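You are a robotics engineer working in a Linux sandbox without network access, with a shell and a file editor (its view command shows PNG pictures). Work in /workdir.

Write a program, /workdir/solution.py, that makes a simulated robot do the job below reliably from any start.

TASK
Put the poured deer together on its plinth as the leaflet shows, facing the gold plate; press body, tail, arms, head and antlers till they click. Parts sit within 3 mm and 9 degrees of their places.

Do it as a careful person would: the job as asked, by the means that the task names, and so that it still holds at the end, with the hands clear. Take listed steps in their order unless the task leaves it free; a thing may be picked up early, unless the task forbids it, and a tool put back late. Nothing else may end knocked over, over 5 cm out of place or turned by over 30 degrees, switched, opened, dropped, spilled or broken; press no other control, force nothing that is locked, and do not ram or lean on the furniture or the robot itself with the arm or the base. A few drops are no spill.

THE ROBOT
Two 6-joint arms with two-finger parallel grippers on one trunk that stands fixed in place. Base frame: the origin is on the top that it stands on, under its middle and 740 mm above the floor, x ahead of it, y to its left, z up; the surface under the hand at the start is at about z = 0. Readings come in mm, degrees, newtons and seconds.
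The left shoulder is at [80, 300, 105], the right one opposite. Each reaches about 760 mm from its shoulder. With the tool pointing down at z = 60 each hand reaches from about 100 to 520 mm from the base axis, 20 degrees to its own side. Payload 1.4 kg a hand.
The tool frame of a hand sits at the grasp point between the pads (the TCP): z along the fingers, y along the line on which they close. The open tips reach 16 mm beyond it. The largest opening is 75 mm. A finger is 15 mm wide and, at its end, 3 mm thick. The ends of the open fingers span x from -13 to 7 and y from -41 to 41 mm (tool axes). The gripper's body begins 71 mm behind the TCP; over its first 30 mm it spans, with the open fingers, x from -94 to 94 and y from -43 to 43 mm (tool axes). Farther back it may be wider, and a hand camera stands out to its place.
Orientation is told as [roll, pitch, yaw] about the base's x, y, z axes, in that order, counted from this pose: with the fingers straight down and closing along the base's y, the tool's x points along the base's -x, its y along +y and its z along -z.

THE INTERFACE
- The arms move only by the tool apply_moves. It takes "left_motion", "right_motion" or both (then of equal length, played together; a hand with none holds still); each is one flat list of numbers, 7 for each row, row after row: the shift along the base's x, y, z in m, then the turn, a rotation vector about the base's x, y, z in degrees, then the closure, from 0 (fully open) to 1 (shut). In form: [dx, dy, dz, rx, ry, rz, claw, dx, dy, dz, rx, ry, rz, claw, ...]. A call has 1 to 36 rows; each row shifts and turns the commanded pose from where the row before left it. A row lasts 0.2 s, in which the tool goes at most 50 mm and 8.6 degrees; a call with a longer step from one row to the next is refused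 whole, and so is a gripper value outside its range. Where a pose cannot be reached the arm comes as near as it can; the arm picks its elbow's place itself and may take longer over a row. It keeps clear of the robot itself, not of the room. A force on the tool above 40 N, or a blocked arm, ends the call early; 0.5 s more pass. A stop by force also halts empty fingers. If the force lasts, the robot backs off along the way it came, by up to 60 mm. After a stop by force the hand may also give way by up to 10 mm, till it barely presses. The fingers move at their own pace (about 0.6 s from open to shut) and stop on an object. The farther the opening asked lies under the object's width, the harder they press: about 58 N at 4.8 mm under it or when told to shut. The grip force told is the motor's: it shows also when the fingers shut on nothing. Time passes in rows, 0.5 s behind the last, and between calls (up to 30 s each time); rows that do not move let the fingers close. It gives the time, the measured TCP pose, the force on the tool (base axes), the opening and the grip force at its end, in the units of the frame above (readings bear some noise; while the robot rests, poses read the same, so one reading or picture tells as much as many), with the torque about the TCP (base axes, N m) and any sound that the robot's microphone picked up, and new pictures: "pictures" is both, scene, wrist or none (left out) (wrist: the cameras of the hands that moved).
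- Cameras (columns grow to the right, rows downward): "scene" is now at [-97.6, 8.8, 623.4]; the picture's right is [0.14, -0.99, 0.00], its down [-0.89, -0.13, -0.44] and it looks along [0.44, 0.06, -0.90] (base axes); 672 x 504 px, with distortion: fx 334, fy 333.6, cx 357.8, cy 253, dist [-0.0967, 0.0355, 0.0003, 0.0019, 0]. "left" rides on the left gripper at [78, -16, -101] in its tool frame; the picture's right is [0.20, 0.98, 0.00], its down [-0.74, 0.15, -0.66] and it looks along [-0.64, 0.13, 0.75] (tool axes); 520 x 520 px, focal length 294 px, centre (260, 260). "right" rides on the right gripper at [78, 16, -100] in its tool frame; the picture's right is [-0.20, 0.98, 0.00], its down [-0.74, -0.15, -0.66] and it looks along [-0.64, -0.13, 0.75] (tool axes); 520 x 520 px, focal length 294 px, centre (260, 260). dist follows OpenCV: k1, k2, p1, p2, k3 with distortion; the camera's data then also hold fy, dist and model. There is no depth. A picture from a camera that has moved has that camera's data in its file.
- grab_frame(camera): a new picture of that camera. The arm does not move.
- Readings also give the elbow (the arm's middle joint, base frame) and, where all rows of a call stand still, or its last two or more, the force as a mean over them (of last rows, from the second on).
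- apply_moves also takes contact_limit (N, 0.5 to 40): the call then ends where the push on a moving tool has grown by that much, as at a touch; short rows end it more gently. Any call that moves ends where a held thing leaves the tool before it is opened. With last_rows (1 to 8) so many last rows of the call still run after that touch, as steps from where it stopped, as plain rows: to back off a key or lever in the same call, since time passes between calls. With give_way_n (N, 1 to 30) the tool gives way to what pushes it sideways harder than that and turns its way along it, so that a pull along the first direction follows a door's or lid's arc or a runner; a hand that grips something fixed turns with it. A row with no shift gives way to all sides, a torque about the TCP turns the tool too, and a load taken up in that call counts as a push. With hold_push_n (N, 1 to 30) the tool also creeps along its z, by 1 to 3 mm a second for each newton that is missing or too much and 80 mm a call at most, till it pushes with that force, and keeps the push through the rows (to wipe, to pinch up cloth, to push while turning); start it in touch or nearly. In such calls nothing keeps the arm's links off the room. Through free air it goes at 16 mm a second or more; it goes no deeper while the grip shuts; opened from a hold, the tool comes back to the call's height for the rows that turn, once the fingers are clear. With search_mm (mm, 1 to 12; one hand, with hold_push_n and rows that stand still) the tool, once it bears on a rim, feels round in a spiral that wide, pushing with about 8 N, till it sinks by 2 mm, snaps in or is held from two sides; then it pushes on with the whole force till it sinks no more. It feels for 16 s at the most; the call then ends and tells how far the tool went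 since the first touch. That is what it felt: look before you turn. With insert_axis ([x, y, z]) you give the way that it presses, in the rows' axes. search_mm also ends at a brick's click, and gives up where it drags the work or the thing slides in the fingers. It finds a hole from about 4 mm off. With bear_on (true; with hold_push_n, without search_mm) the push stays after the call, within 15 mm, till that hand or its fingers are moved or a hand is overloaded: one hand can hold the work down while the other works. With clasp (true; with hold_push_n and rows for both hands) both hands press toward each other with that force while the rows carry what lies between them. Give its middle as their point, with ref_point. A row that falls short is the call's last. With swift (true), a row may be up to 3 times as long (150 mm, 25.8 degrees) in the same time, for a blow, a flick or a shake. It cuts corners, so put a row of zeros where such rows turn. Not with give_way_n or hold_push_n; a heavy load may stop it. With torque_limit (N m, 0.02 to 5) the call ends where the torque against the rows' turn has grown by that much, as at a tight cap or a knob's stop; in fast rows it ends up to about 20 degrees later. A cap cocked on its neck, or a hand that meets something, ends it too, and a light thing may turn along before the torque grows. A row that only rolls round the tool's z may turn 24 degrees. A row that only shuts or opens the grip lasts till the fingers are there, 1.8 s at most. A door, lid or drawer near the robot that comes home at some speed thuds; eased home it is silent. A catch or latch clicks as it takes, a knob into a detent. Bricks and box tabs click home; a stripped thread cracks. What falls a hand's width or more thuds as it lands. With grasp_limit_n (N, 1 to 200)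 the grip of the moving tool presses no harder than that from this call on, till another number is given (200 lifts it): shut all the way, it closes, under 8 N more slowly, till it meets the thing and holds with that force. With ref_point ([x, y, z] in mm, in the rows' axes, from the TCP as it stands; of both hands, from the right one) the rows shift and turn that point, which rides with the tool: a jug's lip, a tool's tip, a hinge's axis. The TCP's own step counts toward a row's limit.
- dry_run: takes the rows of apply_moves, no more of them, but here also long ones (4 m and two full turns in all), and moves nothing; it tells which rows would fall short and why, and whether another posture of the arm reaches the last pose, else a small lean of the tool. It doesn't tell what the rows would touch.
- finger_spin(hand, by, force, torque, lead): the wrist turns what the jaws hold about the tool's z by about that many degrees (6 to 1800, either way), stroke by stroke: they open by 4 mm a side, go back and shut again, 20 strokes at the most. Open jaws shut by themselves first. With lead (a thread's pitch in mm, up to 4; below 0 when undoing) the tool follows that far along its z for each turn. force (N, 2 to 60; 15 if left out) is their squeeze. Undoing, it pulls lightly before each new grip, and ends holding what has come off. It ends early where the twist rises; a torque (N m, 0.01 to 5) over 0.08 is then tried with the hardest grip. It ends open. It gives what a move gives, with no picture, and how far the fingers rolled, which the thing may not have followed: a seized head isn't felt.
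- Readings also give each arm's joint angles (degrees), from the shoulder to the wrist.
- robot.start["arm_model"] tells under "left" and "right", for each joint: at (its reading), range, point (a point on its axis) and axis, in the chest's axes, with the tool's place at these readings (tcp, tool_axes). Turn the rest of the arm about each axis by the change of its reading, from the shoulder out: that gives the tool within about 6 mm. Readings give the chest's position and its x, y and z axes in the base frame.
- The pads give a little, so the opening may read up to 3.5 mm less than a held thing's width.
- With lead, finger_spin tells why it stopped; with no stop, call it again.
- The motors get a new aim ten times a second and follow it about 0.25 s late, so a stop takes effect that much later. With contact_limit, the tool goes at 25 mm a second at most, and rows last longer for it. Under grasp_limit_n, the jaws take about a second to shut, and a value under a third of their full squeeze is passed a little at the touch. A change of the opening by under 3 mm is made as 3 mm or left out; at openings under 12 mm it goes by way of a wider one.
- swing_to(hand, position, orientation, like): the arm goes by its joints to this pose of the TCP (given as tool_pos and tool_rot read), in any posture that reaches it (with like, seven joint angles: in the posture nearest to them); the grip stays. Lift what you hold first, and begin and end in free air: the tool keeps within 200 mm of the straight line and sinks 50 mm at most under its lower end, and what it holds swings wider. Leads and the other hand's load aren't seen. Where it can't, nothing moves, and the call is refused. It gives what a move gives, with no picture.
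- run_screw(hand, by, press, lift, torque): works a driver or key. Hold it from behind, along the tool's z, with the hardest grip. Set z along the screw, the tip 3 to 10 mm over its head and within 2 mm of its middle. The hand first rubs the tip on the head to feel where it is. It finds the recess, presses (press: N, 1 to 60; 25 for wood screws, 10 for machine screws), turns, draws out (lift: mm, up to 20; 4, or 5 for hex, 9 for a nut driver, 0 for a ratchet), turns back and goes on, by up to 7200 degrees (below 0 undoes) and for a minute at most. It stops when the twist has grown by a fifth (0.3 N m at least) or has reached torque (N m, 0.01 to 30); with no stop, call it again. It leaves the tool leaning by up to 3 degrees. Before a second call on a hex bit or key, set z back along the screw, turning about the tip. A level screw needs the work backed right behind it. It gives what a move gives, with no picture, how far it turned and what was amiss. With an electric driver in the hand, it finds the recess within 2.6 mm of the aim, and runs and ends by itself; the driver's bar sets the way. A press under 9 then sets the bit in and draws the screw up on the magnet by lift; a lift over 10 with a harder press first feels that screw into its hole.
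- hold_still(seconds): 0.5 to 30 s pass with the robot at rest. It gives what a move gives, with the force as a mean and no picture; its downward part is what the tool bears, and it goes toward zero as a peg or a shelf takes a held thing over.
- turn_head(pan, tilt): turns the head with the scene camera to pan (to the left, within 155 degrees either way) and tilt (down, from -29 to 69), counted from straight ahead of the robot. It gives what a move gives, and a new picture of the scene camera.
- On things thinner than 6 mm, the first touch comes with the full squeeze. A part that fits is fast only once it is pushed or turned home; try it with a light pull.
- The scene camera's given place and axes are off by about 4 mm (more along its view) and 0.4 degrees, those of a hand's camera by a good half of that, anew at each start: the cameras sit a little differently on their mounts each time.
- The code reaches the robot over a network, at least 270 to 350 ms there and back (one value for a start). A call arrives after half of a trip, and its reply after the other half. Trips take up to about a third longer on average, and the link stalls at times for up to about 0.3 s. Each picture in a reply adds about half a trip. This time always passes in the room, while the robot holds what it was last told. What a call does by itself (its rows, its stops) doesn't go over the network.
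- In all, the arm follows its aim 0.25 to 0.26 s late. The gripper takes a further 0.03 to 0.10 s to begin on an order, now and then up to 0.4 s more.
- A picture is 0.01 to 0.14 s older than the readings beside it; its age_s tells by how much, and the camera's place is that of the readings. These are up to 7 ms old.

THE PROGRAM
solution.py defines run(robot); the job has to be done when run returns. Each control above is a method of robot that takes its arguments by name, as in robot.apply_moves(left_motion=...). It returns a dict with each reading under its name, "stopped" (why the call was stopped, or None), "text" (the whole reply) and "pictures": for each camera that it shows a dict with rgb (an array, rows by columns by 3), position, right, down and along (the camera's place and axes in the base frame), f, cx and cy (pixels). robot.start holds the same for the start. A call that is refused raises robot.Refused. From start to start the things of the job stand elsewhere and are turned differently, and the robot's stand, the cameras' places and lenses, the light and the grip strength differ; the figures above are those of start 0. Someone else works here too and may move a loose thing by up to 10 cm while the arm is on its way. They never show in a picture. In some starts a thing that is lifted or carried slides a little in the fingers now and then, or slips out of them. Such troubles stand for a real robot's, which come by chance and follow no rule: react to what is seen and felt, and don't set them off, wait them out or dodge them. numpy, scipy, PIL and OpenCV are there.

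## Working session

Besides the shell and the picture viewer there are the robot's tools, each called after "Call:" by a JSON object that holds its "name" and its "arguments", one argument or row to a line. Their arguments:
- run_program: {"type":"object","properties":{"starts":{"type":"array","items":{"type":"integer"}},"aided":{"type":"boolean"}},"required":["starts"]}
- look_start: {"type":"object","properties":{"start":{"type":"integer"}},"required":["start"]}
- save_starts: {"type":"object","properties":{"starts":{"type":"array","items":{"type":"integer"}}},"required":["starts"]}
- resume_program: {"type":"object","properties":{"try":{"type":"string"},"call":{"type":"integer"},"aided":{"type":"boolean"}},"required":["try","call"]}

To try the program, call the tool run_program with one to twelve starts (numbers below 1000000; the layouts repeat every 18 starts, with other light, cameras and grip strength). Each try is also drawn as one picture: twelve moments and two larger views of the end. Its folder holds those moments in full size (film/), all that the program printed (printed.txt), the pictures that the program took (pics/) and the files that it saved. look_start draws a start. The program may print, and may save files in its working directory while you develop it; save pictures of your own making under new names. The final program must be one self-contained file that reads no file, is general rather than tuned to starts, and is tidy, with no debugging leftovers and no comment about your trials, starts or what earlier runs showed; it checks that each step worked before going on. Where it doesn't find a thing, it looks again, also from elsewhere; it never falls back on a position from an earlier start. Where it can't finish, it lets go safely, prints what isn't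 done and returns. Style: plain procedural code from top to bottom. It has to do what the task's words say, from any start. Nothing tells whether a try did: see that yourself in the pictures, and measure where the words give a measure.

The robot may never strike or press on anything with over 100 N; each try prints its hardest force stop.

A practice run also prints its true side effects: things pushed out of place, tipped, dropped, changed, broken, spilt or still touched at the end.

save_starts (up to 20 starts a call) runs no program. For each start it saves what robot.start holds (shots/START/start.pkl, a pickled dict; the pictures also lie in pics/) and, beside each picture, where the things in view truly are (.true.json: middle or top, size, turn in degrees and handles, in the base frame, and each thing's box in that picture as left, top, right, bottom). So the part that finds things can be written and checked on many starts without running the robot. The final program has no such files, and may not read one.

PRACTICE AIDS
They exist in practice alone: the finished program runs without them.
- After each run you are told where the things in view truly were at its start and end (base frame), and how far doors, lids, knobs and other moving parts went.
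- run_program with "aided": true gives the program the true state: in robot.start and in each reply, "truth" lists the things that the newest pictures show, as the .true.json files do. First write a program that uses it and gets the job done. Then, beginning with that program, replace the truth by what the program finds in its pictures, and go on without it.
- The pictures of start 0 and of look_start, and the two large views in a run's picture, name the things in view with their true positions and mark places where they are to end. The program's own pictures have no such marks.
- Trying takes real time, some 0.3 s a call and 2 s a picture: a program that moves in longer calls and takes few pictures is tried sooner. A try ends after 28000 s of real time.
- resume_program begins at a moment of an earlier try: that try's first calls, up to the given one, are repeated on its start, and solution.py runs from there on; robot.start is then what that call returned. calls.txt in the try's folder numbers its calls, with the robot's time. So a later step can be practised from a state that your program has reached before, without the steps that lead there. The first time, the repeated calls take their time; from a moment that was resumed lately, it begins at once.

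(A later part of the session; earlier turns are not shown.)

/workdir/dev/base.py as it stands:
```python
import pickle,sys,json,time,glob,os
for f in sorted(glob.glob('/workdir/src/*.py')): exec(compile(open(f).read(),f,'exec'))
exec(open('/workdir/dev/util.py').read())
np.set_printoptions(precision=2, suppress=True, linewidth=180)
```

View /workdir/runs/048_start325/film.png

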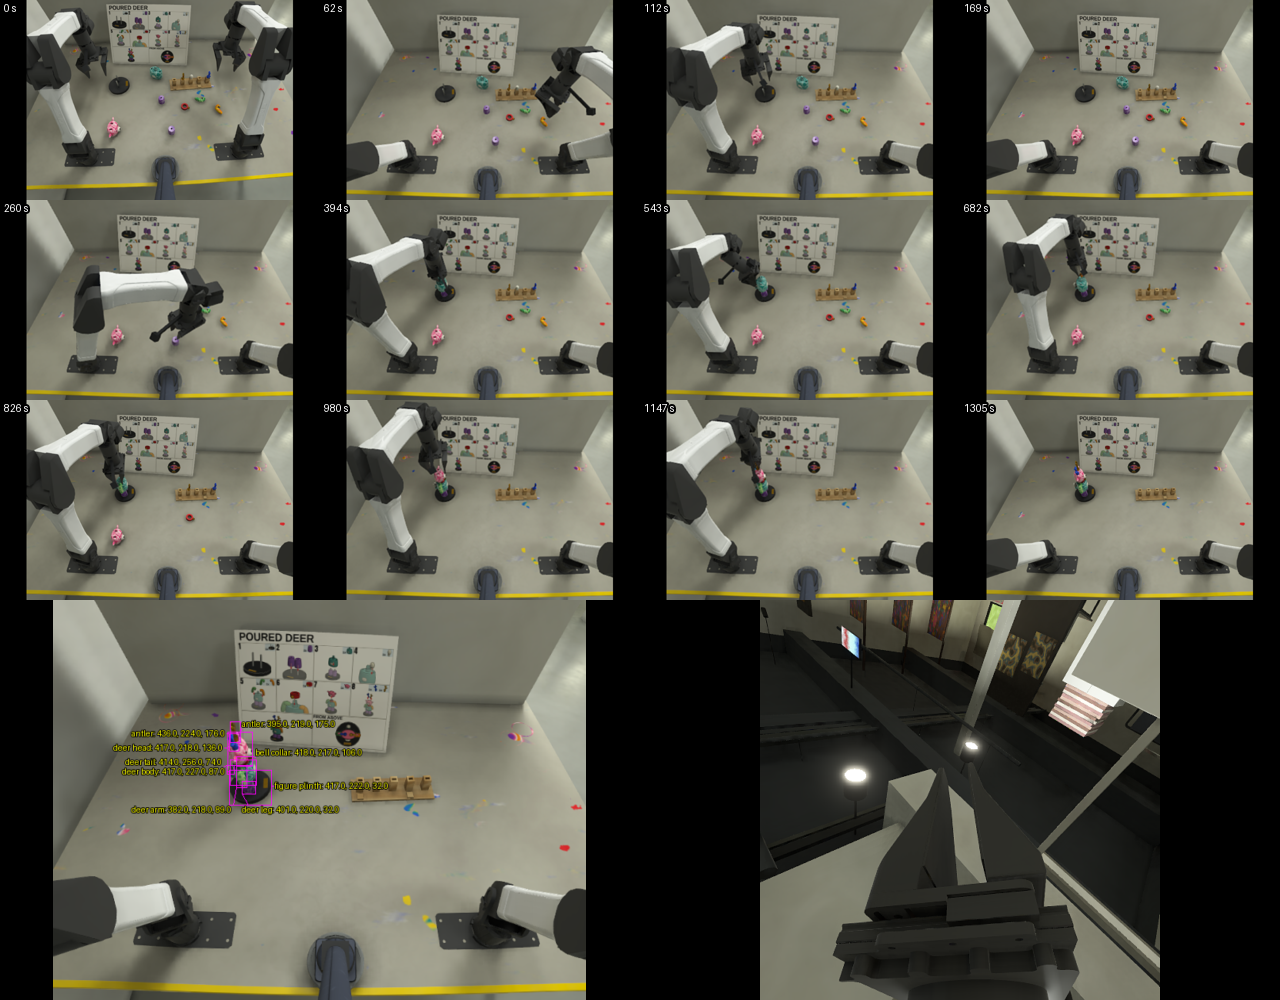

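```bash
cd /workdir; cp solution.py /tmp/solution_048.py; cp -r src /tmp/src_048; ls runs/048_start325 runs/047_start309; cat dev/debug.py; cat dev/mk.sh dev/final.sh; cat runs/048_start325/printed.txt; grep -n -i "collar\|head" runs/047_start309/out.txt | head -120
```

```text
runs/047_start309:
calls.txt
film
film.png
log.pkl
moves.pkl
out.txt
pics
printed.txt
scenes.pkl
solution.py

runs/048_start325:
calls.txt
film
film.png
pics
printed.txt
solution.py
# ---- development hooks
import pickle as _pickle, time as _time, copy as _copy, traceback as _tb
np.set_printoptions(precision=1, suppress=True, linewidth=200)
DBG={'calls':0,'truth':[], 'log':[], 'reply':None,'t0':_time.time()}
_out=open('out.txt','w')
def say(*a): print(f"[{DBG['calls']}]",*a,file=_out,flush=True)
import builtins as _b
def print(*a,**k):
    if 'file' not in k: say('!!',*a)
    _b.print(*a,**k)
class _Spy:
    def __init__(s,robot): s._r=robot; s.start=robot.start; s.Refused=robot.Refused
    def __getattr__(s,k):
        f=getattr(s._r,k)
        def g(**kw):
            r=f(**kw); DBG['calls']+=1
            if k=='apply_moves': DBG['reply']=r
            DBG.setdefault('moves',[]).append((DBG['calls'],k,kw,{a:b for a,b in r.items() if a not in ('pictures',)}))
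            if r.get('truth'): DBG['truth']=r['truth']
            for c,p in (r.get('pictures') or {}).items(): DBG.setdefault('pics',{})[c]=(DBG['calls'],{a:(cv2.imencode('.png',b)[1] if a=='rgb' else b) for a,b in p.items()})
            extra=[l for l in r['text'].split('\n') if not l.startswith(('truth','The true','picture','left_','right_','time_s','chest','head pan','left joints','right joints','stops so far')) and l.strip()]
            txt=' | '.join(extra).replace('the force on the tool changed by as much as was asked; the commanded pose now lies on the row\'s line, as far along as the tool got','touch')
            if k!='grab_frame' and txt : say('  ~',txt[:200])
            return r
        return g
def snapshot(): return _copy.deepcopy((things,hands,belief))
def restore(s):
    for a,b in zip((things,hands,belief),_copy.deepcopy(s)): a.clear(); a.update(b)
def short(n): return n if n in HANDS else ''.join(w[:2] for w in n.split()) if ' ' in n else n[:4]
def _slim(s):
    s[2]['cov']=s[2]['cov'].astype(np.float64); return s
def hook(name,before=None,after=None):
    f=globals()[name]
    def g(*a,**k):
        x=before(*a,**k) if before else None
        r=f(*a,**k)
        if after: after(r,x,*a,**k)
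        return r
    g.__name__=name; globals()[name]=g
def _after_study(met,before,views,*a,**k):
    if DBG.get('replay') or a: return
    DBG['log'].append({'call':DBG['calls'],'pics':{h:DBG['pics'][h] for h in views},'before':before,'after':snapshot(),'truth':DBG['truth'],'met':met})
    say('look',''.join(h[0] for h in views),' '.join(f'{short(n)}:{100*s.mean():.0f}' for n,s in met.items() if len(s)))
hook('study',lambda *a,**k:snapshot(),_after_study)
def _plan(p,t,name,shunned):
    if p is None: say('plan',name,None); return
    tilt=lambda P:int(angle_between((P@p['grasp'])[:3,2],-UP))
    say('plan',name,p['hand'],'to',p.get('to','PRESS'),round(p['cost'],1),'pad',apply(p['grasp'],(-1,0,9)).round(0),'tilt',tilt(pose_of(name)),
        tilt(pose_of(p['to'])@p['pose']) if p.get('to','left') not in HANDS else '',f'{_time.process_time()-t:.0f}s')
for _n in ('plan_carry','plan_press'): hook(_n,lambda *a:_time.process_time(),_plan)
hook('plan_shove',None,lambda p,x,name,shunned:say('plan_shove',name,p and (p['hand'],p['shift'],round(p['cost'],1))))
def _F(hand): return DBG['reply'].get(hand+'_force')
hook('lower',lambda robot,hand,goal:say('above',difference(pose_of(hand),goal(0))),lambda r,x,robot,hand,goal:say('down',difference(pose_of(hand),goal(0)),'F',_F(hand)))
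hook('grip',lambda robot,hand,name,grasp,width:difference(pose_of(hand),pose_of(name)@grasp),lambda r,x,robot,hand,name,grasp,width:say('grip',name,x,round(width,1),hands[hand]['width']))
def _after_lean(r,x,robot,hand,point,before,after,rows,**k):
    say('  lean',round(float(after[1])),'F',r[0].get(hand+'_force'),'w',hands[hand]['width'],'drift',r[2],'moved',difference(pose_of(hand),DBG['p0']))
hook('lean_on',None,_after_lean)
for _n in ('push_down','wiggle'): hook(_n,lambda robot,hand,*a:DBG.update(p0=pose_of(hand)))
def _after_take(met,x,views,names):
    if len(names)==1 and len(views)==2 and 'link_arms' in [f.name for f in _tb.extract_stack()]:
        DBG['log'].append({'call':DBG['calls'],'pics':{h:DBG['pics'][h] for h in views},'before':x,'after':snapshot(),'truth':DBG['truth'],'met':met})
        say('link',{k:round(v.mean(),2) for k,v in met.items()})
hook('take_in',lambda *a:snapshot(),_after_take)
hook('leave',None,lambda r,x,robot,hand,name,on,c:say('left',name,'on',on,difference(things[name]['pose'],PLACES[name][1]) if name in PLACES and on==PLACES[name][0] else ''))
hook('inspect_in_rack',None,lambda r,x,robot,name:say('rack',name,r,things[name]['pose'][:3,3],turn_vector(things[name]['pose'])))
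hook('seek',lambda robot,name:say('seek',name))
def _slid(r,x,views):
    for n,T in x.items():
        d=difference(things[n]['pose'],T)
        if share_of(r,n)<0.8 or np.linalg.norm(d)>6: say('held',n,'%.2f'%share_of(r,n),'moved',d)
hook('study_with_loads',lambda views:{held_by(h):things[held_by(h)]['pose'].copy() for h in views if held_by(h)},_slid)

def _scene(v,x,robot): DBG.setdefault('scenes',[]).append((DBG['calls'],snapshot(),DBG['pics']['scene'][1]))
hook('scene_view',None,_scene)
def _pre_again(before,views,name,pose): DBG['replay']=True
def _post_again(r,x,before,views,name,pose):
    DBG['replay']=False; say('  again',name,r[0].round(2).tolist(),'up',pose_of(name)[2,:3].round(2).tolist(),'moved',difference(pose_of(name),pose))
hook('study_again',_pre_again,_post_again)
def _hv(views,x,robot,*c):
    if {'inspect_fallen','clues'}&{f.name for f in _tb.extract_stack()}:
        DBG['log'].append({'call':DBG['calls'],'pics':{h:DBG['pics'][h] for h in views},'before':snapshot(),'after':snapshot(),'truth':DBG['truth'],'met':{},'fallen':True})
hook('hand_views',None,_hv)
hook('settle_on_pose',None,lambda r,x,before,views,name:say('  settled',len(views),'fit %.2f lead %.2f'%r))
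hook('bore_vote',None,lambda r,x,view,T:say('  bore %.2f'%r))
def _pre_fallen(robot,name,clue): say('clue',name,middle_of(name,pose_of(name)),None if clue is None else clue.get('hand','scene')); return _time.process_time()
def _after_fallen(r,t,robot,name,clue):
    tr=[(x['centre'],x.get('tilt'),x.get('yaw')) for x in DBG['truth'] if kind_of(name) in x['name'] and np.linalg.norm(np.array(x['centre'])-middle_of(name,pose_of(name)))<40]
    say('FALLEN',name,r,middle_of(name,pose_of(name)),'up',pose_of(name)[2,:3].round(2).tolist(),'tilt',int(angle_between(pose_of(name)[:3,2],UP)),'low',round(apply(pose_of(name),SHAPES[name]['corners'])[:,2].min(),1),things[name]['on'],'truth',tr,f'{_time.process_time()-t:.0f}s')
hook('inspect_fallen',_pre_fallen,_after_fallen)
def dump():
    _pickle.dump(DBG['log'],open('log.pkl','wb'))
    _pickle.dump(DBG['moves'],open('moves.pkl','wb'))
    _pickle.dump(DBG.get('scenes'),open('scenes.pkl','wb'))
    say('real time',int(_time.time()-DBG['t0']),'cpu',int(_time.process_time()),'MB',__import__('resource').getrusage(0).ru_maxrss//1024)
#!/bin/bash
cd /workdir; cat src/*.py dev/debug.py dev/$1.py > solution.py; python -m py_compile solution.py && wc -l solution.py
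#!/bin/bash
cd /workdir; python - <<'P'
import glob
open('solution.py','w').write('\n\n\n'.join(open(f).read().strip('\n') for f in sorted(glob.glob('src/*.py')))+'\n')
P
python -m py_compile solution.py && wc -l solution.py
The deer is put together.
17:[21] seek collar
24:[28] seek head
25:[30] look l left:96 head:89
65:[110] look lr head:100 left:94 plin:94 file:81
93:[175] look lr grar:92 body:89 plin:91 right:80 coll:97 file:77 sele:81 rack:81 head:78
113:[207] look lr left:98 head:90 body:91 plin:100 tail:98 coll:97 sele:77 file:77 rack:91
114:[213] look lr rack:91 left:98 head:92 body:91 plin:100 tail:92 coll:94 sele:79 file:73
118:[215] look lr rack:84 left:97 head:91 body:91 plin:99 coll:91 sele:69 tail:96 file:79
119:[218] look lr left:97 body:92 head:92 plin:100 tail:95 goan:73 coll:91 sele:76 right:90 file:81 rack:74
213:[382] plan collar left to body 1.5 pad [-0.  0. 10.] tilt 0 0 2s
216:[394] grip collar [-0.3  0.9 -0.6  0.1  0.  -0.1] 31.4 31.4
218:[396] plan collar left to body 1.9 pad [ 0. -0.  9.] tilt 0 0 0s
227:[416] left collar on body [-0.4 -0.4  0.2 -0.9  0.7 -0.7]
228:[417] plan head left to None 5.3 pad [ 1. -5. 15.] tilt 0 0 2s
229:[421] look l left:96 head:93
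230:[423] look l head:79 left:97
231:[425] look l head:72 left:94
232:[427] grip head [ 0.1  0.5 -0.2  0.2 -0.1  0.2] 53.1 50.9
233:[429] look l head:80
234:[429] held head 0.80 moved [-0.4  0.6 -0.  -0.   0.3 -0.4]
235:[429] plan head left to None 5.2 pad [ 2. -4. 15.] tilt 0 0 1s
236:[431] look l head:79 plin:98
237:[431] held head 0.79 moved [-0.2  0.  -0.2 -0.1 -0.4 -0.1]
238:[433] look l plin:83 head:79
239:[433] look l plin:83 head:84
240:[435] look l head:81
244:[437] look l head:79
245:[437] held head 0.79 moved [-0.  -0.  -0.3  0.  -0.3 -0.1]
246:[440] look l head:88 left:71 plin:98
247:[440] left head on None 
248:[440] plan head left to body 0.2 pad [-0. -5. 15.] tilt 9 10 0s
249:[443] look l left:96 head:91 plin:97 body:87 coll:89 grar:87 file:78 sele:68 rack:91
250:[445] look l sele:88 head:79 left:97 plin:94 coll:72 body:100 file:65 rack:90
251:[447] look l head:74 left:97 plin:97 coll:55 file:61 body:92 rack:89
252:[450] grip head [-0.4  0.2 -0.2 -0.1  0.  -0. ] 53.1 50.6
253:[452] look l sele:68 head:80 plin:96 coll:73 file:65 body:96 rack:80
254:[452] held head 0.80 moved [ 1.  -0.3  0.2 -0.2  0.7 -0.4]
255:[452] plan head left to body 0.1 pad [-0. -4. 15.] tilt 9 10 0s
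256:[454] look l file:83 orar:77 tail:83 head:80 plin:98 body:89 grar:80 coll:92
257:[454] held head 0.80 moved [-0.1  0.1 -0.3 -0.3 -0.2 -0.3]
258:[456] look l file:93 head:70 plin:88 grar:69 body:85 coll:90 tail:81
259:[456] held head 0.70 moved [ 0.1 -0.1 -0.  -0.  -0.   0. ]
260:[462] look lr file:88 head:76 plin:94 grar:78 body:82 goan:84 coll:96 tail:90 right:91 orar:98 sele:96
261:[462] held head 0.76 moved [-0.1 -0.1  0.5  0.1  0.3  0. ]
284:[481] look l file:100 head:72 plin:85 left:98 grar:72 body:87 coll:59 tail:85
285:[484] look l file:86 left:97 head:79 plin:93 grar:74 body:84 tail:83
286:[484] left head on body [-0.4 -0.3  0.1 -0.7  1.   1.8]
294:[502] look r head:80 goan:92 orar:98 rack:98
295:[504] look r goan:91 orar:98 head:89 sele:88 rack:96
296:[511] look lr head:96 left:97 body:76 orar:98 goan:80 sele:91 rack:95
297:[513] look lr tail:53 left:95 body:70 orar:93 goan:79 sele:87 rack:94 head:92
299:[515] look lr left:97 body:78 orar:99 goan:77 sele:87 rack:96 head:100
304:[521] look lr head:87 left:95 right:88 body:80 goan:91 orar:100 sele:86 rack:94
306:[521] plan gold antler left to head 1.4 pad [ 4.  0. 14.] tilt 30 30 0s
312:[540] plan gold antler left to head 0.8 pad [ 3. -0. 12.] tilt 30 30 0s
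313:[542] look l tail:69 head:83 goan:75
315:[544] look l head:74 goan:74 body:65 grar:62 tail:78 coll:58
316:[544] look l head:74 goan:74 body:62 grar:62 tail:72 coll:62
318:[547] look lr head:79 goan:77 right:82 grar:70 body:76 tail:70 coll:80 rack:91 plin:99 orar:98 sele:91
319:[547] look lr head:79 goan:78 right:82 grar:75 body:76 tail:70 coll:80 rack:91 plin:99 orar:100 sele:91
321:[552] look lr head:80 goan:75 right:82 body:69 grar:79 tail:76 coll:76 plin:100 rack:91 orar:100 sele:100
322:[552] look lr head:80 goan:78 right:83 body:70 grar:77 tail:76 coll:78 plin:100 rack:91 orar:100 sele:100
333:[560] look l plin:100 head:59 left:94 goan:76 grar:84 body:50 coll:59 tail:76
334:[563] look l left:96 head:70 goan:83 body:80 grar:83 plin:100 tail:78 coll:58
335:[563] left gold antler on head [ 0.2 -0.   0.3  0.3  0.3 -0. ]
356:[588] plan blue antler left to head 1.7 pad [ 4. -0. 20.] tilt 30 30 0s
362:[606] plan blue antler left to head 0.5 pad [ 5.  0. 20.] tilt 29 31 0s
363:[608] look l plin:100 coll:81 head:70 blan:88 body:72 goan:82 grar:74 tail:80
364:[610] look l head:71 body:88 grar:70 plin:98 blan:90 coll:70 tail:93
365:[616] look lr head:78 body:86 grar:69 plin:96 blan:89 coll:85 tail:93 right:95 goan:88 orar:92
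366:[618] look lr head:77 body:82 grar:72 plin:92 blan:85 coll:82 tail:88 goan:91 right:92 orar:100
375:[625] look l file:87 left:93 head:67 grar:74 plin:92 body:81 blan:67 coll:91 tail:96
376:[628] look l goan:88 left:94 head:79 plin:92 grar:81 body:87 blan:93 file:77 coll:79 tail:92
377:[628] left blue antler on head [-0.   0.1 -0.1 -0.1 -0.3  0.2]
```

```bash
cd /workdir; cat src/20_shapes.py
```

```text
# ---------------------------------------------------------------- the deer kit
# In each part's frame z is up, the deer's front is toward -y, and the face it sits on is at z = 0.

PEG = block((0, 2.5, 5), (-7, 2.5, 5), (-9, 1.2, 3.7))
BOTH = (-1, 1)
POSTS, POST_HEIGHT = (-84, -42, 0, 42, 84), 44
COLLAR_OVER = frame((0, 0, 12), turn((0, 180, 0)))
LEAFLET_RIM = np.array([(-210, -96, 0), (210, -96, 0), (210, 55, 265), (-210, 55, 265)], float)


def plinth_shape():
    pins = [("steel", loft((13.6, 3), (63, 3), (64.8, 1.4), at=(17 * s, 0), n=16)) for s in BOTH]
    return make_shape([("black", loft((0, 53), (11.5, 53), (13.6, 50.9), n=96)), *pins],
                      [("brass", oblong(14.1, 16, 5.4, (0, -40.6)))])


def leg_shape():
    return make_shape([("purple", loft((0, 13.9), (2.1, 15.5), (21.2, 14.8), (36, 13.05)))], [("hole", ring(36, 3.3, n=16))])


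def body_shape():
    trunk = loft((0, 30.8, 21.6), (7.1, 35.25, 24.7), (16.2, 36, 25.3), (33.4, 34.7, 24.3), (49, 32, 22.3))
    key = block((60.5, 6.1, 3.85), (71, 6.1, 3.85), (73, 4.4, 2.15))
    return make_shape(
        [("teal", trunk), ("teal", loft((49, 9.1), (60.5, 9.1), n=24)), ("teal", key),
         ("teal", block((4.7, 8.9, 6), (15.85, 8.9, 6), at=(0, 30))), (None, egg((0, -24.6, 22), (10.5, 1.4, 8)))],
        [("hole", oblong(49, 2.65, 5.2, (24 * s, 0))) for s in BOTH] + [("hole", oblong(15.85, 5.1, 2.7, (0, 30)))])


def head_shape():
    skull = loft((0, 18.2, 11.2), (4.8, 26.2, 18.4), (13.1, 31.3, 21.9), (27.35, 31.95, 22.3), (40.6, 28.2, 19.7), (46, 23.1, 16))
    ears = [("pink", egg((36.8 * s, 2, 34.5), (10.9, 4.5, 5.5), (0, -27 * s, 0))) for s in BOTH]
    eyes = [("hole", egg((13.2 * s, -20, 29.7), (2.3, 1.3, 3.1))) for s in BOTH]
    face = [("white", egg((0, -20.75, 15.7), (12, 9.3, 8.7))), ("hole", egg((0, -29.5, 18.9), (3.8, 1.7, 2.9)))]
    return make_shape([("pink", skull), *ears, *eyes, *face], [("hole", oblong(46, 2.65, 5.15, (13 * s, 0))) for s in BOTH])


def collar_shape():
    return make_shape([("red", loft((0, 15.8), (12, 15.8))), ("brass", egg((0, -19.6, 6.2), (5.2,) * 3))],
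                      [(None, ring(z, 7.5, n=16)) for z in (0, 12)])


def tail_shape():
    return make_shape([("white", egg((0, 3.8, 9), (9.1, 8.1, 13), lowest=-43.8)), ("white", PEG @ turn((0, 0, 90)).T)])


def arm_shape(colour):
    shoulder = egg((6.5, 0, 0), (13.55, 10, 10.9), lowest=0)
    limb = egg((20.7, 0, -12.9), (8.55, 9.5, 22.5), (0, -15, 0), lowest=-63.5)
    return make_shape([(colour, solid) for solid in (shoulder, limb, PEG)])


def antler_shape(colour):
    tines = [egg((x, 0, z), (4.1, 4.1, length), (0, lean, 0))
             for x, z, length, lean in ((5.2, 25.3, 19.4, 14.1), (12.7, 23.3, 10.7, 61.4), (1.1, 33.9, 8.3, -34.5))]
    return make_shape([(colour, solid) for solid in (loft((0, 7), (8, 7), (11, 4.35), n=24), *tines, PEG)])


def rack_shape():
    posts = [("wood", block((6, 9, 9), (POST_HEIGHT, 9, 9), at=(x, 0))) for x in POSTS]
    return make_shape([("wood", block((0, 105, 35), (6, 105, 35))), *posts],
                      [("hole", oblong(POST_HEIGHT, 5.2, 2.7, (x, 0))) for x in POSTS])


def leaflet_shape():
    rims = [np.linspace(LEAFLET_RIM, np.roll(LEAFLET_RIM, -1, 0), 12).reshape(-1, 3) + behind for behind in (0, (0, 9, 0))]
    return make_shape([(None, np.vstack(rims))])


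SHAPES = {
    "plinth": plinth_shape(), "rack": rack_shape(), "leaflet": leaflet_shape(),
    "first leg": leg_shape(), "second leg": leg_shape(), "body": body_shape(), "tail": tail_shape(),
    "orange arm": arm_shape("orange"), "green arm": arm_shape("green"), "collar": collar_shape(), "head": head_shape(),
    "gold antler": antler_shape("gold"), "blue antler": antler_shape("blue"),
}

# The leaflet's steps in their order: each part, what takes it, and its place on that.
PLACES = {
    "first leg": ("plinth", standing(-17, 0, 13.6)),
    "second leg": ("plinth", standing(17, 0, 13.6)),
    "body": ("plinth", standing(0, 0, 50.7)),
    "tail": ("body", standing(0, 30, 15.85)),
    "orange arm": ("body", standing(24, 0, 49)),
    "green arm": ("body", standing(-24, 0, 49, 180)),
    "collar": ("body", standing(0, 0, 49)),
    "head": ("body", standing(0, 0, 61)),
    "gold antler": ("head", standing(13, 0, 46)),
    "blue antler": ("head", standing(-13, 0, 46, 180)),
}

# How far above its place each kind of part first meets what takes it, and where the catch stops those that click.
MOUTH = {"leg": 51.2, "body": 14.1, "tail": 9, "arm": 9, "collar": 24, "head": 12, "antler": 9}
CATCH = {"body": 2.5, "tail": 2.5, "arm": 2.5, "head": 7.5, "antler": 2.5}
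PEGGED = ("tail", "arm", "antler")

# The ways in which each kind of thing can rest on the table, told by its direction that then points up.
RESTS = {
    "plinth": [UP],
    "rack": [UP],
    "leg": [UP, (1, 0, 0.05), -UP],
    "body": [UP, (0, 1, 0), (0, -1, 0.35), (1, 0, 0), (-1, 0, 0)],
    "tail": [(0, 1, 0.1), (0, -1, 0.4), (1, 0, 0.3), (-1, 0, 0.3)],
    "arm": [(-0.13, 1, -0.08), (-0.13, -1, -0.08)],
    "collar": [UP],
    "head": [UP, (0, -1, 0), -UP, (0, 1, -0.5), (0, 1, 0.7)],
    "antler": [(0, 1, 0.1), (0, -1, 0.1)],
}


def kind_of(name):
    return name.split()[-1]


def colour_of(name):
    return SHAPES[name]["pieces"][0]["colour"]


def middle_of(name, pose):
    corners = apply(pose, SHAPES[name]["corners"])
    return (corners.min(0) + corners.max(0)) / 2


def rest_pose(name, up):
    """A thing resting on the table over the origin, with its direction up pointing upward."""
    T = frame(R=Rotation.align_vectors([UP], [unit(up)])[0].as_matrix())
    return frame((*-middle_of(name, T)[:2], -apply(T, SHAPES[name]["corners"])[:, 2].min())) @ T


def post_poses(name):
    """The poses in which a part with a peg can stand in the rack."""
    return [standing(x, 0, POST_HEIGHT, yaw) for x in POSTS for yaw in ((0, 180) if name == "tail" else (90, -90))]


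# ---------------------------------------------------------------- the gripper

# Cuts across a finger, in the tool's frame: z, front x, back x, and inner and outer y counted from the pad.
FINGER_CUTS = np.array([
    (16.2, 2.0, -2.0, 0, 1.7), (15.2, 4.65, -4.4, 0, 2.75), (6.7, 5.2, -12.65, 0, 4.3), (-9.3, 4.95, -26.9, 0.55, 7.05),
    (-24.3, 5.8, -40.6, 1.65, 12.2), (-37.3, 5.45, -53.1, 2.45, 18.1), (-49.3, 7.4, -82.6, 3.15, 22), (-64, 8, -94, 3.15, 25)])
FINGERTIPS = np.array([0, 0, 16, 1.0])


def finger_shape(side):
    cuts = [[(x, side * y, z) for x in (front, back) for y in (inner, outer)] for z, front, back, inner, outer in FINGER_CUTS]
    return make_shape([("black", np.array(a + b)) for a, b in zip(cuts, cuts[1:])])


def finger_balls():
    balls = []
    for z in (14.8, 11, 6.5, 1.5, -4, -10, -17, -25, -34, -45, -56):
        front, back, inner, outer = (np.interp(-z, -FINGER_CUTS[:, 0], column) for column in FINGER_CUTS.T[1:])
        radius = (outer - inner) / 2
        for x in np.linspace(front - radius, back + radius, min(6, int((front - back) / 4.5) + 1)):
            balls.append((x, inner + radius, z, radius))
    return np.array(balls)


FINGERS = {side: finger_shape(side) for side in BOTH}
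PALM = make_shape([(None, block((-54, 52, 46), (-100, 52, 46), at=(-44, 0)))])
FINGER_BALLS = finger_balls()
ON_FINGERS = 2 * len(FINGER_BALLS)
WRIST = make_shape([(None, block((-58, 54, 48), (-86, 54, 48), at=(-44, 0))), (None, loft((-86, 48), (-215, 48), at=(-44, 0), n=12)),
                    (None, block((-88, 55, 36), (-135, 55, 36), at=(50, 0)))])


def hand_balls(hand, width):
    """Balls (x, y, z, radius) that fill the gripper and its camera, in the tool's frame."""
    fingers = [(FINGER_BALLS + (0, width / 2, 0, 0)) * (1, side, 1, 1) for side in BOTH]
    palm = [(x, y, -70, 16) for x in (-82, -56, -30, -5) for y in (-33, -11, 11, 33)]
    camera = [(x, -SIDE[hand] * (x + 44) / 7.6, x / 5 - 126, radius) for x, radius in ((12, 9), (32, 9), (52, 9), (83, 18))]
    return np.vstack([*fingers, palm, camera, [(-44, 0, z, 42) for z in (-105, -135, -166)]])
```

```bash
cd /workdir; sed -n 213,286p runs/047_start309/out.txt | cut -c1-200; cat dev/logs.py; cat dev/show.py
```

```text
[382] plan collar left to body 1.5 pad [-0.  0. 10.] tilt 0 0 2s
[385] look l left:89 coll:100
[388] look l left:70 coll:92
[394] grip collar [-0.3  0.9 -0.6  0.1  0.  -0.1] 31.4 31.4
[396] look l coll:98
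[396] plan collar left to body 1.9 pad [ 0. -0.  9.] tilt 0 0 0s
[398] look l file:95 plin:71 coll:93 body:77 grar:96 orar:96
[405] look lr plin:87 body:85 coll:89 grar:94 orar:96 file:79 right:92 sele:70 rack:100
[410] look lr plin:85 coll:91 body:88 grar:98 right:80 orar:95 file:75 sele:68 rack:100
[410] above [ 0.2  0.  28.  -0.1 -0.  -0.1]
[412]   ~ stopped in row 16 (left hand): touch
[412] down [-0.5 -0.1  0.6  0.1 -0.3  0.2] F [-0.3, 0.7, 0.3]
[413] look lr plin:88 body:89 grar:96 coll:81 right:81 file:79 orar:93 sele:68 rack:100
[416] look lr tail:100 left:93 plin:84 body:82 coll:93 right:84 grar:98 orar:97 file:78 sele:69 rack:100
[416] left collar on body [-0.4 -0.4  0.2 -0.9  0.7 -0.7]
[417] plan head left to None 5.3 pad [ 1. -5. 15.] tilt 0 0 2s
[421] look l left:96 head:93
[423] look l head:79 left:97
[425] look l head:72 left:94
[427] grip head [ 0.1  0.5 -0.2  0.2 -0.1  0.2] 53.1 50.9
[429] look l head:80
[429] held head 0.80 moved [-0.4  0.6 -0.  -0.   0.3 -0.4]
[429] plan head left to None 5.2 pad [ 2. -4. 15.] tilt 0 0 1s
[431] look l head:79 plin:98
[431] held head 0.79 moved [-0.2  0.  -0.2 -0.1 -0.4 -0.1]
[433] look l plin:83 head:79
[433] look l plin:83 head:84
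[435] look l head:81
[435] above [-0.6 -0.1  2.7  0.   0.  -0.1]
[436]   ~ stopped in row 6 (left hand): touch
[436] down [-1.3  1.3 -0.6  0.2  0.  -0.1] F [0.3, 0.2, -0.4]
[437] look l head:79
[437] held head 0.79 moved [-0.  -0.  -0.3  0.  -0.3 -0.1]
[440] look l head:88 left:71 plin:98
[440] left head on None 
[440] plan head left to body 0.2 pad [-0. -5. 15.] tilt 9 10 0s
[443] look l left:96 head:91 plin:97 body:87 coll:89 grar:87 file:78 sele:68 rack:91
[445] look l sele:88 head:79 left:97 plin:94 coll:72 body:100 file:65 rack:90
[447] look l head:74 left:97 plin:97 coll:55 file:61 body:92 rack:89
[450] grip head [-0.4  0.2 -0.2 -0.1  0.  -0. ] 53.1 50.6
[452] look l sele:68 head:80 plin:96 coll:73 file:65 body:96 rack:80
[452] held head 0.80 moved [ 1.  -0.3  0.2 -0.2  0.7 -0.4]
[452] plan head left to body 0.1 pad [-0. -4. 15.] tilt 9 10 0s
[454] look l file:83 orar:77 tail:83 head:80 plin:98 body:89 grar:80 coll:92
[454] held head 0.80 moved [-0.1  0.1 -0.3 -0.3 -0.2 -0.3]
[456] look l file:93 head:70 plin:88 grar:69 body:85 coll:90 tail:81
[456] held head 0.70 moved [ 0.1 -0.1 -0.  -0.  -0.   0. ]
[462] look lr file:88 head:76 plin:94 grar:78 body:82 goan:84 coll:96 tail:90 right:91 orar:98 sele:96
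[462] held head 0.76 moved [-0.1 -0.1  0.5  0.1  0.3  0. ]
[462] above [ 0.8 -0.1 13.6 -0.1  0.6 -0.2]
[463]   ~ stopped in row 8 (left hand): touch
[463] down [ 0.   0.2  8.7 -0.2  0.2  0.1] F [-0.2, -0.4, 0.8]
[464]   lean 6 F [0.9, 0.6, 4.3] w 50.6 drift [ 0.5  0.2 -0.9] moved [ 0.5  0.3 -1.3  0.2  0.2  0. ]
[465]   lean 6 F [-0.4, 2.0, 4.4] w 50.6 drift [-0.3 -0.5 -1.4] moved [-0.  -0.6 -1.8  0.3  0.3  2.2]
[466]   lean 6 F [-0.8, 0.0, 8.2] w 50.6 drift [ 0.8  0.4 -1.3] moved [ 1.  -0.  -1.7  0.6 -0.1  3.7]
[467]   lean 6 F [-0.2, 0.0, 4.1] w 50.6 drift [ 0.7  0.4 -1.4] moved [ 0.8  0.2 -1.8  0.5  0.   2.3]
[468]   lean 6 F [-1.5, -0.5, 6.3] w 50.6 drift [ 0.7  0.3 -1.6] moved [ 0.8  0.4 -2.   0.3  0.4 -0.5]
[469]   lean 6 F [0.0, 0.2, 2.9] w 50.7 drift [ 0.1  0.5 -1.7] moved [ 0.   0.9 -2.1  0.1  0.5 -4.1]
[470]   lean 6 F [0.2, 0.3, 3.7] w 50.6 drift [ 0.8  1.4 -1.8] moved [ 0.7  1.7 -2.2  0.2  0.4 -2.5]
[471]   lean 6 F [-1.0, -0.7, 2.5] w 50.7 drift [ 0.8  1.5 -2.1] moved [ 0.8  1.4 -2.5  0.5  0.1  1.3]
[472]   lean 0 F [0.4, -0.1, -2.1] w 50.6 drift [0.7 0.9 0. ] moved [ 0.9  0.6 -2.1  0.4  0.1  2.4]
[472] above [0.  0.  6.6 0.  0.  0. ]
[473]   ~ stopped in row 3 (left hand): touch
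[473] down [ 0.  -0.3  6.4 -0.1  0.  -0. ] F [-0.4, -0.3, -4.4]
[475]   lean 12 F [-0.6, 0.0, 10.6] w 50.2 drift [ 0.6 -0.1 -0. ] moved [ 0.5  0.3 -0.8 -0.2  0.2  0.2]
[476]   lean 17 F [-1.5, 0.7, 15.1] w 50.2 drift [ 0.5  0.  -0.9] moved [ 0.3  0.5 -2.   0.1  0.1  0. ]
[477]   lean 22 F [0.2, -0.6, 20.8] w 50.2 drift [ 0.5 -0.5 -1.5] moved [ 0.3  0.1 -3.8  0.1  0.2  0. ]
[478]   lean 27 F [0.3, -0.4, 22.0] w 50.2 drift [-0.8  0.9 -3.7] moved [-0.8  1.4 -7.7  0.8  0.8 -0.1]
[479]   ~ heard: snap
[479]   lean 31 F [0.7, -1.3, 27.6] w 50.2 drift [-0.6  0.8 -3.2] moved [ -0.6   1.4 -11.3   0.8   0.7   0. ]
[480]   lean 2 F [-1.0, -0.7, 4.4] w 50.2 drift [ 0.6 -0.2  3.2] moved [ 0.5  0.1 -6.2 -0.4 -0.3  0.1]
[481] look l file:100 head:72 plin:85 left:98 grar:72 body:87 coll:59 tail:85
[484] look l file:86 left:97 head:79 plin:93 grar:74 body:84 tail:83
[484] left head on body [-0.4 -0.3  0.1 -0.7  1.   1.8]
exec(open('/workdir/dev/base.py').read())
import copy
def load(run,start=''):
    d=glob.glob(f'/workdir/runs/{int(run):03d}_*{start}')[0]
    L=pickle.load(open(d+'/log.pkl','rb'))
    return L
def restore(s):
    for a,b in zip((things,hands,belief),copy.deepcopy(s)): a.clear(); a.update(b)
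def pic(e,h):
    p=dict(e['pics'][h][1]); p['rgb']=cv2.imdecode(p['rgb'],1); return p
def overlay(e,h,which='after',centre=None,half=60,size=520,draw=True):
    restore(e[which]); p=pic(e,h); v=make_view(p)
    im=p['rgb'][:,:,::-1].copy(); x0=y0=0; sc=size/520
    if centre is not None:
        c=apply(inverse(pose_of((h,'camera'))),centre); uv=project(v,c); r=int(min(260,half*v['focal'][0]/c[2]))
        x0,y0=np.clip(np.round(uv).astype(int),-100,620)-r; sc=size/(2*r)
        im=cv2.copyMakeBorder(im,400,400,400,400,0)[y0+400:y0+400+2*r,x0+400:x0+400+2*r]
    im=cv2.resize(im,(size,size),interpolation=cv2.INTER_CUBIC)
    if draw:
        for n,l in seen_outlines(h,v,[n for n in things if n!='leaflet']+list(HANDS)).items():
            for q in l['pixel']: cv2.circle(im,tuple(np.round((q-[x0,y0]+0.5)*sc-0.5).astype(int).tolist()),1 if sc>1.5 else 0,(0,255,255) if n in e['met'] else (0,0,255),-1)
    im=im[::-1,::-1].copy(); cv2.putText(im,f"{e['call']} {h}",(5,15),0,0.5,(255,255,0),1)
    return im
# usage: show.py run start thing half call[:hand]...
exec(open('/workdir/dev/logs.py').read())
L=load(sys.argv[1],'start'+sys.argv[2]); name=sys.argv[3].replace('_',' '); half=float(sys.argv[4]); ims=[]
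for a in sys.argv[5:]:
    raw=a.endswith('r'); before=a.endswith('b'); c=int(a.rstrip('rb')); e=[e for e in L if e['call']==c][-1]
    for h in e['pics']:
        restore(e['after']); centre=None if name=='-' else middle_of(name,pose_of(name))
        ims.append(overlay(e,h,'before' if before else 'after',centre,half,400 if len(sys.argv)>7 else 520,not raw))
tiles(ims,min(len(ims),3 if len(ims)!=4 else 2))
```

```bash
cd /workdir; cat src/40_belief.py
```

```text
# ---------------------------------------------------------------- what the robot believes
# One Kalman filter holds the errors of both arms and the poses of all things. Each thing's
# pose is kept relative to what carries it: the table, the plinth, the rack or a hand.

BASE, ZEROS, SAG, MOUNT, WOBBLE = slice(0, 6), slice(6, 12), slice(12, 16), slice(16, 22), slice(22, 28)
ARM_DOUBT = np.r_[6, 6, 4, 0.8, 0.8, 0.8, 1, 1, 1, 2.5, 2.5, 2, 0.03, 0.06, 0.3, 0.5,
                  2.2, 2.2, 2.2, 0.3, 0.3, 0.3, 0.6, 0.6, 0.5, 0.12, 0.12, 0.12]
USUAL_SAG = (0.045, 0.05, 0.5, 0.9)
WIDE_SEARCH = 6

things = {}
hands = {}
belief = {}


def start_belief(reply):
    things.clear()
    slots = np.arange(2 * len(ARM_DOUBT) + 6 * len(SHAPES))
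    belief["mean"], belief["cov"] = np.zeros(len(slots)), np.eye(len(slots))
    for number, hand in enumerate(HANDS):
        slot = slots[number * len(ARM_DOUBT):][:len(ARM_DOUBT)]
        read = read_pose(reply, hand)
        mount = inverse(read) @ make_view(reply["pictures"][hand])["pose"]
        hands[hand] = {"slot": slot, "read": read, "looked": read, "mount": mount,
                       "width": reply[hand + "_grip_width"], "closure": 0.0}
        belief["mean"][slot[SAG]] = USUAL_SAG
        belief["cov"][slot, slot] = ARM_DOUBT ** 2
    belief["slots"] = dict(zip(SHAPES, slots[2 * len(ARM_DOUBT):].reshape(-1, 6)))
    belief["clicks"] = 0


def copy_of_belief():
    return deepcopy((things, hands, belief))


def return_to(copy):
    for now, then in zip((things, hands, belief), deepcopy(copy)):
        now.clear()
        now.update(then)


def read_pose(reply, hand):
    R = Rotation.from_euler("xyz", reply[hand + "_tool_rot"], degrees=True).as_matrix()
    return frame(reply[hand + "_tool_pos"], R @ FINGERS_DOWN)


def bent_joints(hand, q, error):
    return error[ZEROS] + np.r_[0, error[SAG] * gravity_load(hand, q), 0]


def base_error(hand, error):
    return nudged(frame(arm_base(hand)), error[BASE]) @ frame(-arm_base(hand))


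def true_tool(hand, x):
    """Where the tool is, given where it is read and the arm's errors."""
    error = x[hands[hand]["slot"]]
    q = joints_for(hand, hands[hand]["read"])
    return nudged(base_error(hand, error) @ tool_at(hand, q + bent_joints(hand, q, error)), error[WOBBLE])


def arm_error(hand):
    return belief["mean"][hands[hand]["slot"]]


def joints_at(hand, T):
    """The true joint angles at which the tool truly is at T[..., 4, 4]."""
    return joints_for(hand, inverse(base_error(hand, arm_error(hand))) @ nudged(T, -arm_error(hand)[WOBBLE]))


def reading_at(hand, q):
    """The pose that is read when the joints truly are at q."""
    return tool_at(hand, q - bent_joints(hand, q - bent_joints(hand, q, arm_error(hand)), arm_error(hand)))


def pose_of(name, x=None):
    """The pose of a thing, of a hand's tool, or of a hand's camera, which is named (hand, "camera")."""
    x = belief["mean"] if x is None else x
    if name is None:
        return np.eye(4)
    if name in HANDS:
        return true_tool(name, x)
    if isinstance(name, tuple):
        hand = hands[name[0]]
        return true_tool(name[0], x) @ nudged(hand["mount"], x[hand["slot"]][MOUNT])
    return pose_of(things[name]["on"], x) @ nudged(things[name]["pose"], x[belief["slots"][name]])


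def poses_without(*names):
    return {name: pose_of(name) for name in things if name not in names}


def bottom_of(name):
    """The thing that carries the named one and is carried by no other thing."""
    return bottom_of(things[name]["on"]) if things[name]["on"] in things else name


def stack_on(name):
    """A thing, and with one that no other thing carries, all that it bears."""
    return [thing for thing in things if name in (thing, bottom_of(thing))]


def slots_of(name):
    if name is None:
        return np.zeros(0, int)
    if name in HANDS or isinstance(name, tuple):
        return hands[name if name in HANDS else name[0]]["slot"]
    return np.r_[belief["slots"][name], slots_of(things[name]["on"])]


def pose_slopes(name):
    """How the pose changes with each entry of the belief: shift and turn about the base frame's origin."""
    if name in things:
        slopes = pose_slopes(things[name]["on"])
        varied = belief["slots"][name]
    else:
        slopes = np.zeros((6, len(belief["mean"])))
        varied = slots_of(name)
    back = inverse(pose_of(name))
    for i in varied:
        x = belief["mean"].copy()
        x[i] += 0.01
        D = pose_of(name, x) @ back
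        slopes[:, i] = np.r_[D[:3, 3], D[2, 1], D[0, 2], D[1, 0]] / 0.01
    return slopes


def place_thing(name, on, pose, doubt):
    """Forget what was known of a thing and put it at pose on its carrier."""
    things[name] = {**things.get(name, {}), "on": on, "pose": pose}
    slot = belief["slots"][name]
    belief["mean"][slot] = belief["cov"][slot] = belief["cov"][:, slot] = 0
    belief["cov"][slot, slot] = np.square(doubt)


def add_doubt(name, doubt):
    slot = belief["slots"][name]
    belief["cov"][slot, slot] += np.square(doubt)


def fade_wobble(hand):
    """What the model of the arm leaves unexplained changes as the arm moves on."""
    step = difference(hands[hand]["read"], hands[hand]["looked"])
    kept = 0.97 * np.exp(-np.linalg.norm(step * (1, 1, 1, 3, 3, 3)) / 150)
    slot = hands[hand]["slot"][WOBBLE]
    belief["mean"][slot] *= kept
    belief["cov"][slot] *= kept
    belief["cov"][:, slot] *= kept
    belief["cov"][slot, slot] += (1 - kept ** 2) * ARM_DOUBT[WOBBLE] ** 2
    hands[hand]["looked"] = hands[hand]["read"]


def fingers_of(hand):
    """Shape, carrier and pose on it of a hand's fingers."""
    return [(FINGERS[side], hand, frame((0, side * hands[hand]["width"] / 2, 0))) for side in BOTH] + [(PALM, hand, np.eye(4))]


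def seen_outlines(hand, view, names):
    """The outlines, in a hand's picture, of the named things and of the fingers, with everything else hiding them."""
    back = inverse(pose_of((hand, "camera")))
    items = [(SHAPES[name], name, np.eye(4)) for name in things] + fingers_of(hand) + fingers_of(other(hand))
    poses = {name: back @ pose_of(name) for name in (*things, *HANDS)}
    line = outlines(view, [(shape, poses[name] @ T) for shape, name, T in items])
    if line is None:
        return {}
    owner = np.array([name for _, name, _ in items])[line["thing"]]
    owner[(owner == hand) & (apply(inverse(poses[hand]), line["point"])[:, 2] < -40)] = ""
    return {name: {key: column[owner == name] for key, column in line.items()}
            for name in names if (owner == name).sum() >= 12}


def pixel_slopes(hand, view, points, directions, slopes):
    """How the pixels of points (camera frame) move along directions; slopes is the thing's less the camera's."""
    camera = pose_of((hand, "camera"))
    pull = np.c_[directions, -(directions * points[:, :2]).sum(1) / points[:, 2]] * view["focal"][0] / points[:, 2:]
    pull = pull @ camera[:3, :3].T
    return np.c_[pull, np.cross(apply(camera, points), pull)] @ slopes


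def absorb(prior, rows, misses):
    """Set the belief to the prior, corrected by measurements that are scaled to unit noise."""
    mean, cov = prior
    A, b = np.vstack(rows), np.concatenate(misses)
    root = np.linalg.cholesky(cov + 1e-9 * np.eye(len(mean)))
    B = A @ root
    gain = root @ np.linalg.inv(np.eye(len(mean)) + B.T @ B)
    belief["mean"] = mean + gain @ (B.T @ (b + A @ (belief["mean"] - mean)))
    belief["cov"] = gain @ root.T


def match_roughly(hand, view, name, slopes):
    """Where a thing's place in the picture is in doubt, find it by its colours and pull the belief there.

    Gives the share of its outline that has to be met then: more after a wide search, and None where that could mislead.
    """
    line = seen_outlines(hand, view, [name]).get(name)
    if line is None:
        return None
    middle = line["point"].mean(0)
    A = pixel_slopes(hand, view, np.tile(middle, (2, 1)), np.eye(2), slopes)
    spread = np.sqrt(np.linalg.eigvalsh(A @ belief["cov"] @ A.T).max())
    wide = spread * middle[2] / view["focal"][0] > WIDE_SEARCH and name in things and things[name]["on"] != hand
    if wide:
        pixels = project(view, apply(inverse(pose_of((hand, "camera"))) @ pose_of(name), SHAPES[name]["corners"]))
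        if np.abs(pixels / view["centre"] - 1).max() > 1.1:
            return None
    if spread > 1.5:
        shift, fit = best_shift(view, line, int(min(3 * spread + 4, 90)))
        if fit > 0.25:
            absorb((belief["mean"], belief["cov"]), [A / 2], [shift / 2])
    return 0.58 if wide else 0.45


def match_edges(views, pairs, slopes, prior):
    """Fit the belief to the edges in the pictures. Tells, for pairs of a hand and a thing, which outline points were met."""
    for reach in (7, 5, 4, 3, 2, 2):
        rows, misses, met = [], [], {}
        for hand, view in views.items():
            for name, line in seen_outlines(hand, view, [name for seer, name in pairs if seer == hand]).items():
                offset, sure = find_edges(view, line, reach)
                weight = np.sqrt(sure / (1 + (offset / max(0.6, reach / 3)) ** 2))
                A = pixel_slopes(hand, view, line["point"], line["normal"], slopes[name] - slopes[hand, "camera"])
                A, b = A * weight[:, None], offset * weight
                # Blur makes a whole outline look a little fat or lean, which must not count as depth.
                damping = (1 - 1 / np.sqrt(1 + 0.3 ** 2 * weight @ weight)) / max(weight @ weight, 1e-9)
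                rows.append(A - damping * np.outer(weight, weight @ A))
                misses.append(b - damping * weight * (weight @ b))
                met[hand, name] = (sure > 0.3) & (np.abs(offset) < 1.2)
        if not rows:
            break
        absorb(prior, rows, misses)
    return met


def take_in(views, names):
    """Update the belief from hand pictures. Gives what match_edges gives, for the named things that were found."""
    for hand in views:
        fade_wobble(hand)
    prior = belief["mean"].copy(), belief["cov"].copy()
    slopes = {name: pose_slopes(name) for name in (*names, *[(hand, "camera") for hand in views])}
    sizes = {(hand, name): len(line["pixel"]) for hand, view in views.items() for name, line in seen_outlines(hand, view, names).items()}
    pairs = sorted(sizes, key=lambda pair: (pair[1] == "rack", -sizes[pair]))
    while True:
        needed = {(hand, name): match_roughly(hand, views[hand], name, slopes[name] - slopes[hand, "camera"]) for hand, name in pairs}
        met = match_edges(views, [pair for pair in pairs if needed[pair]], slopes, prior)
        missed = [pair for pair in met if met[pair].mean() < needed[pair]]
        if not missed:
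            break
        pairs.remove(min(missed, key=lambda pair: met[pair].mean()))
        belief["mean"], belief["cov"] = prior[0].copy(), prior[1].copy()
    for name in things:
        slot = belief["slots"][name]
        things[name]["pose"] = nudged(things[name]["pose"], belief["mean"][slot])
        belief["mean"][slot] = 0
    return met
```

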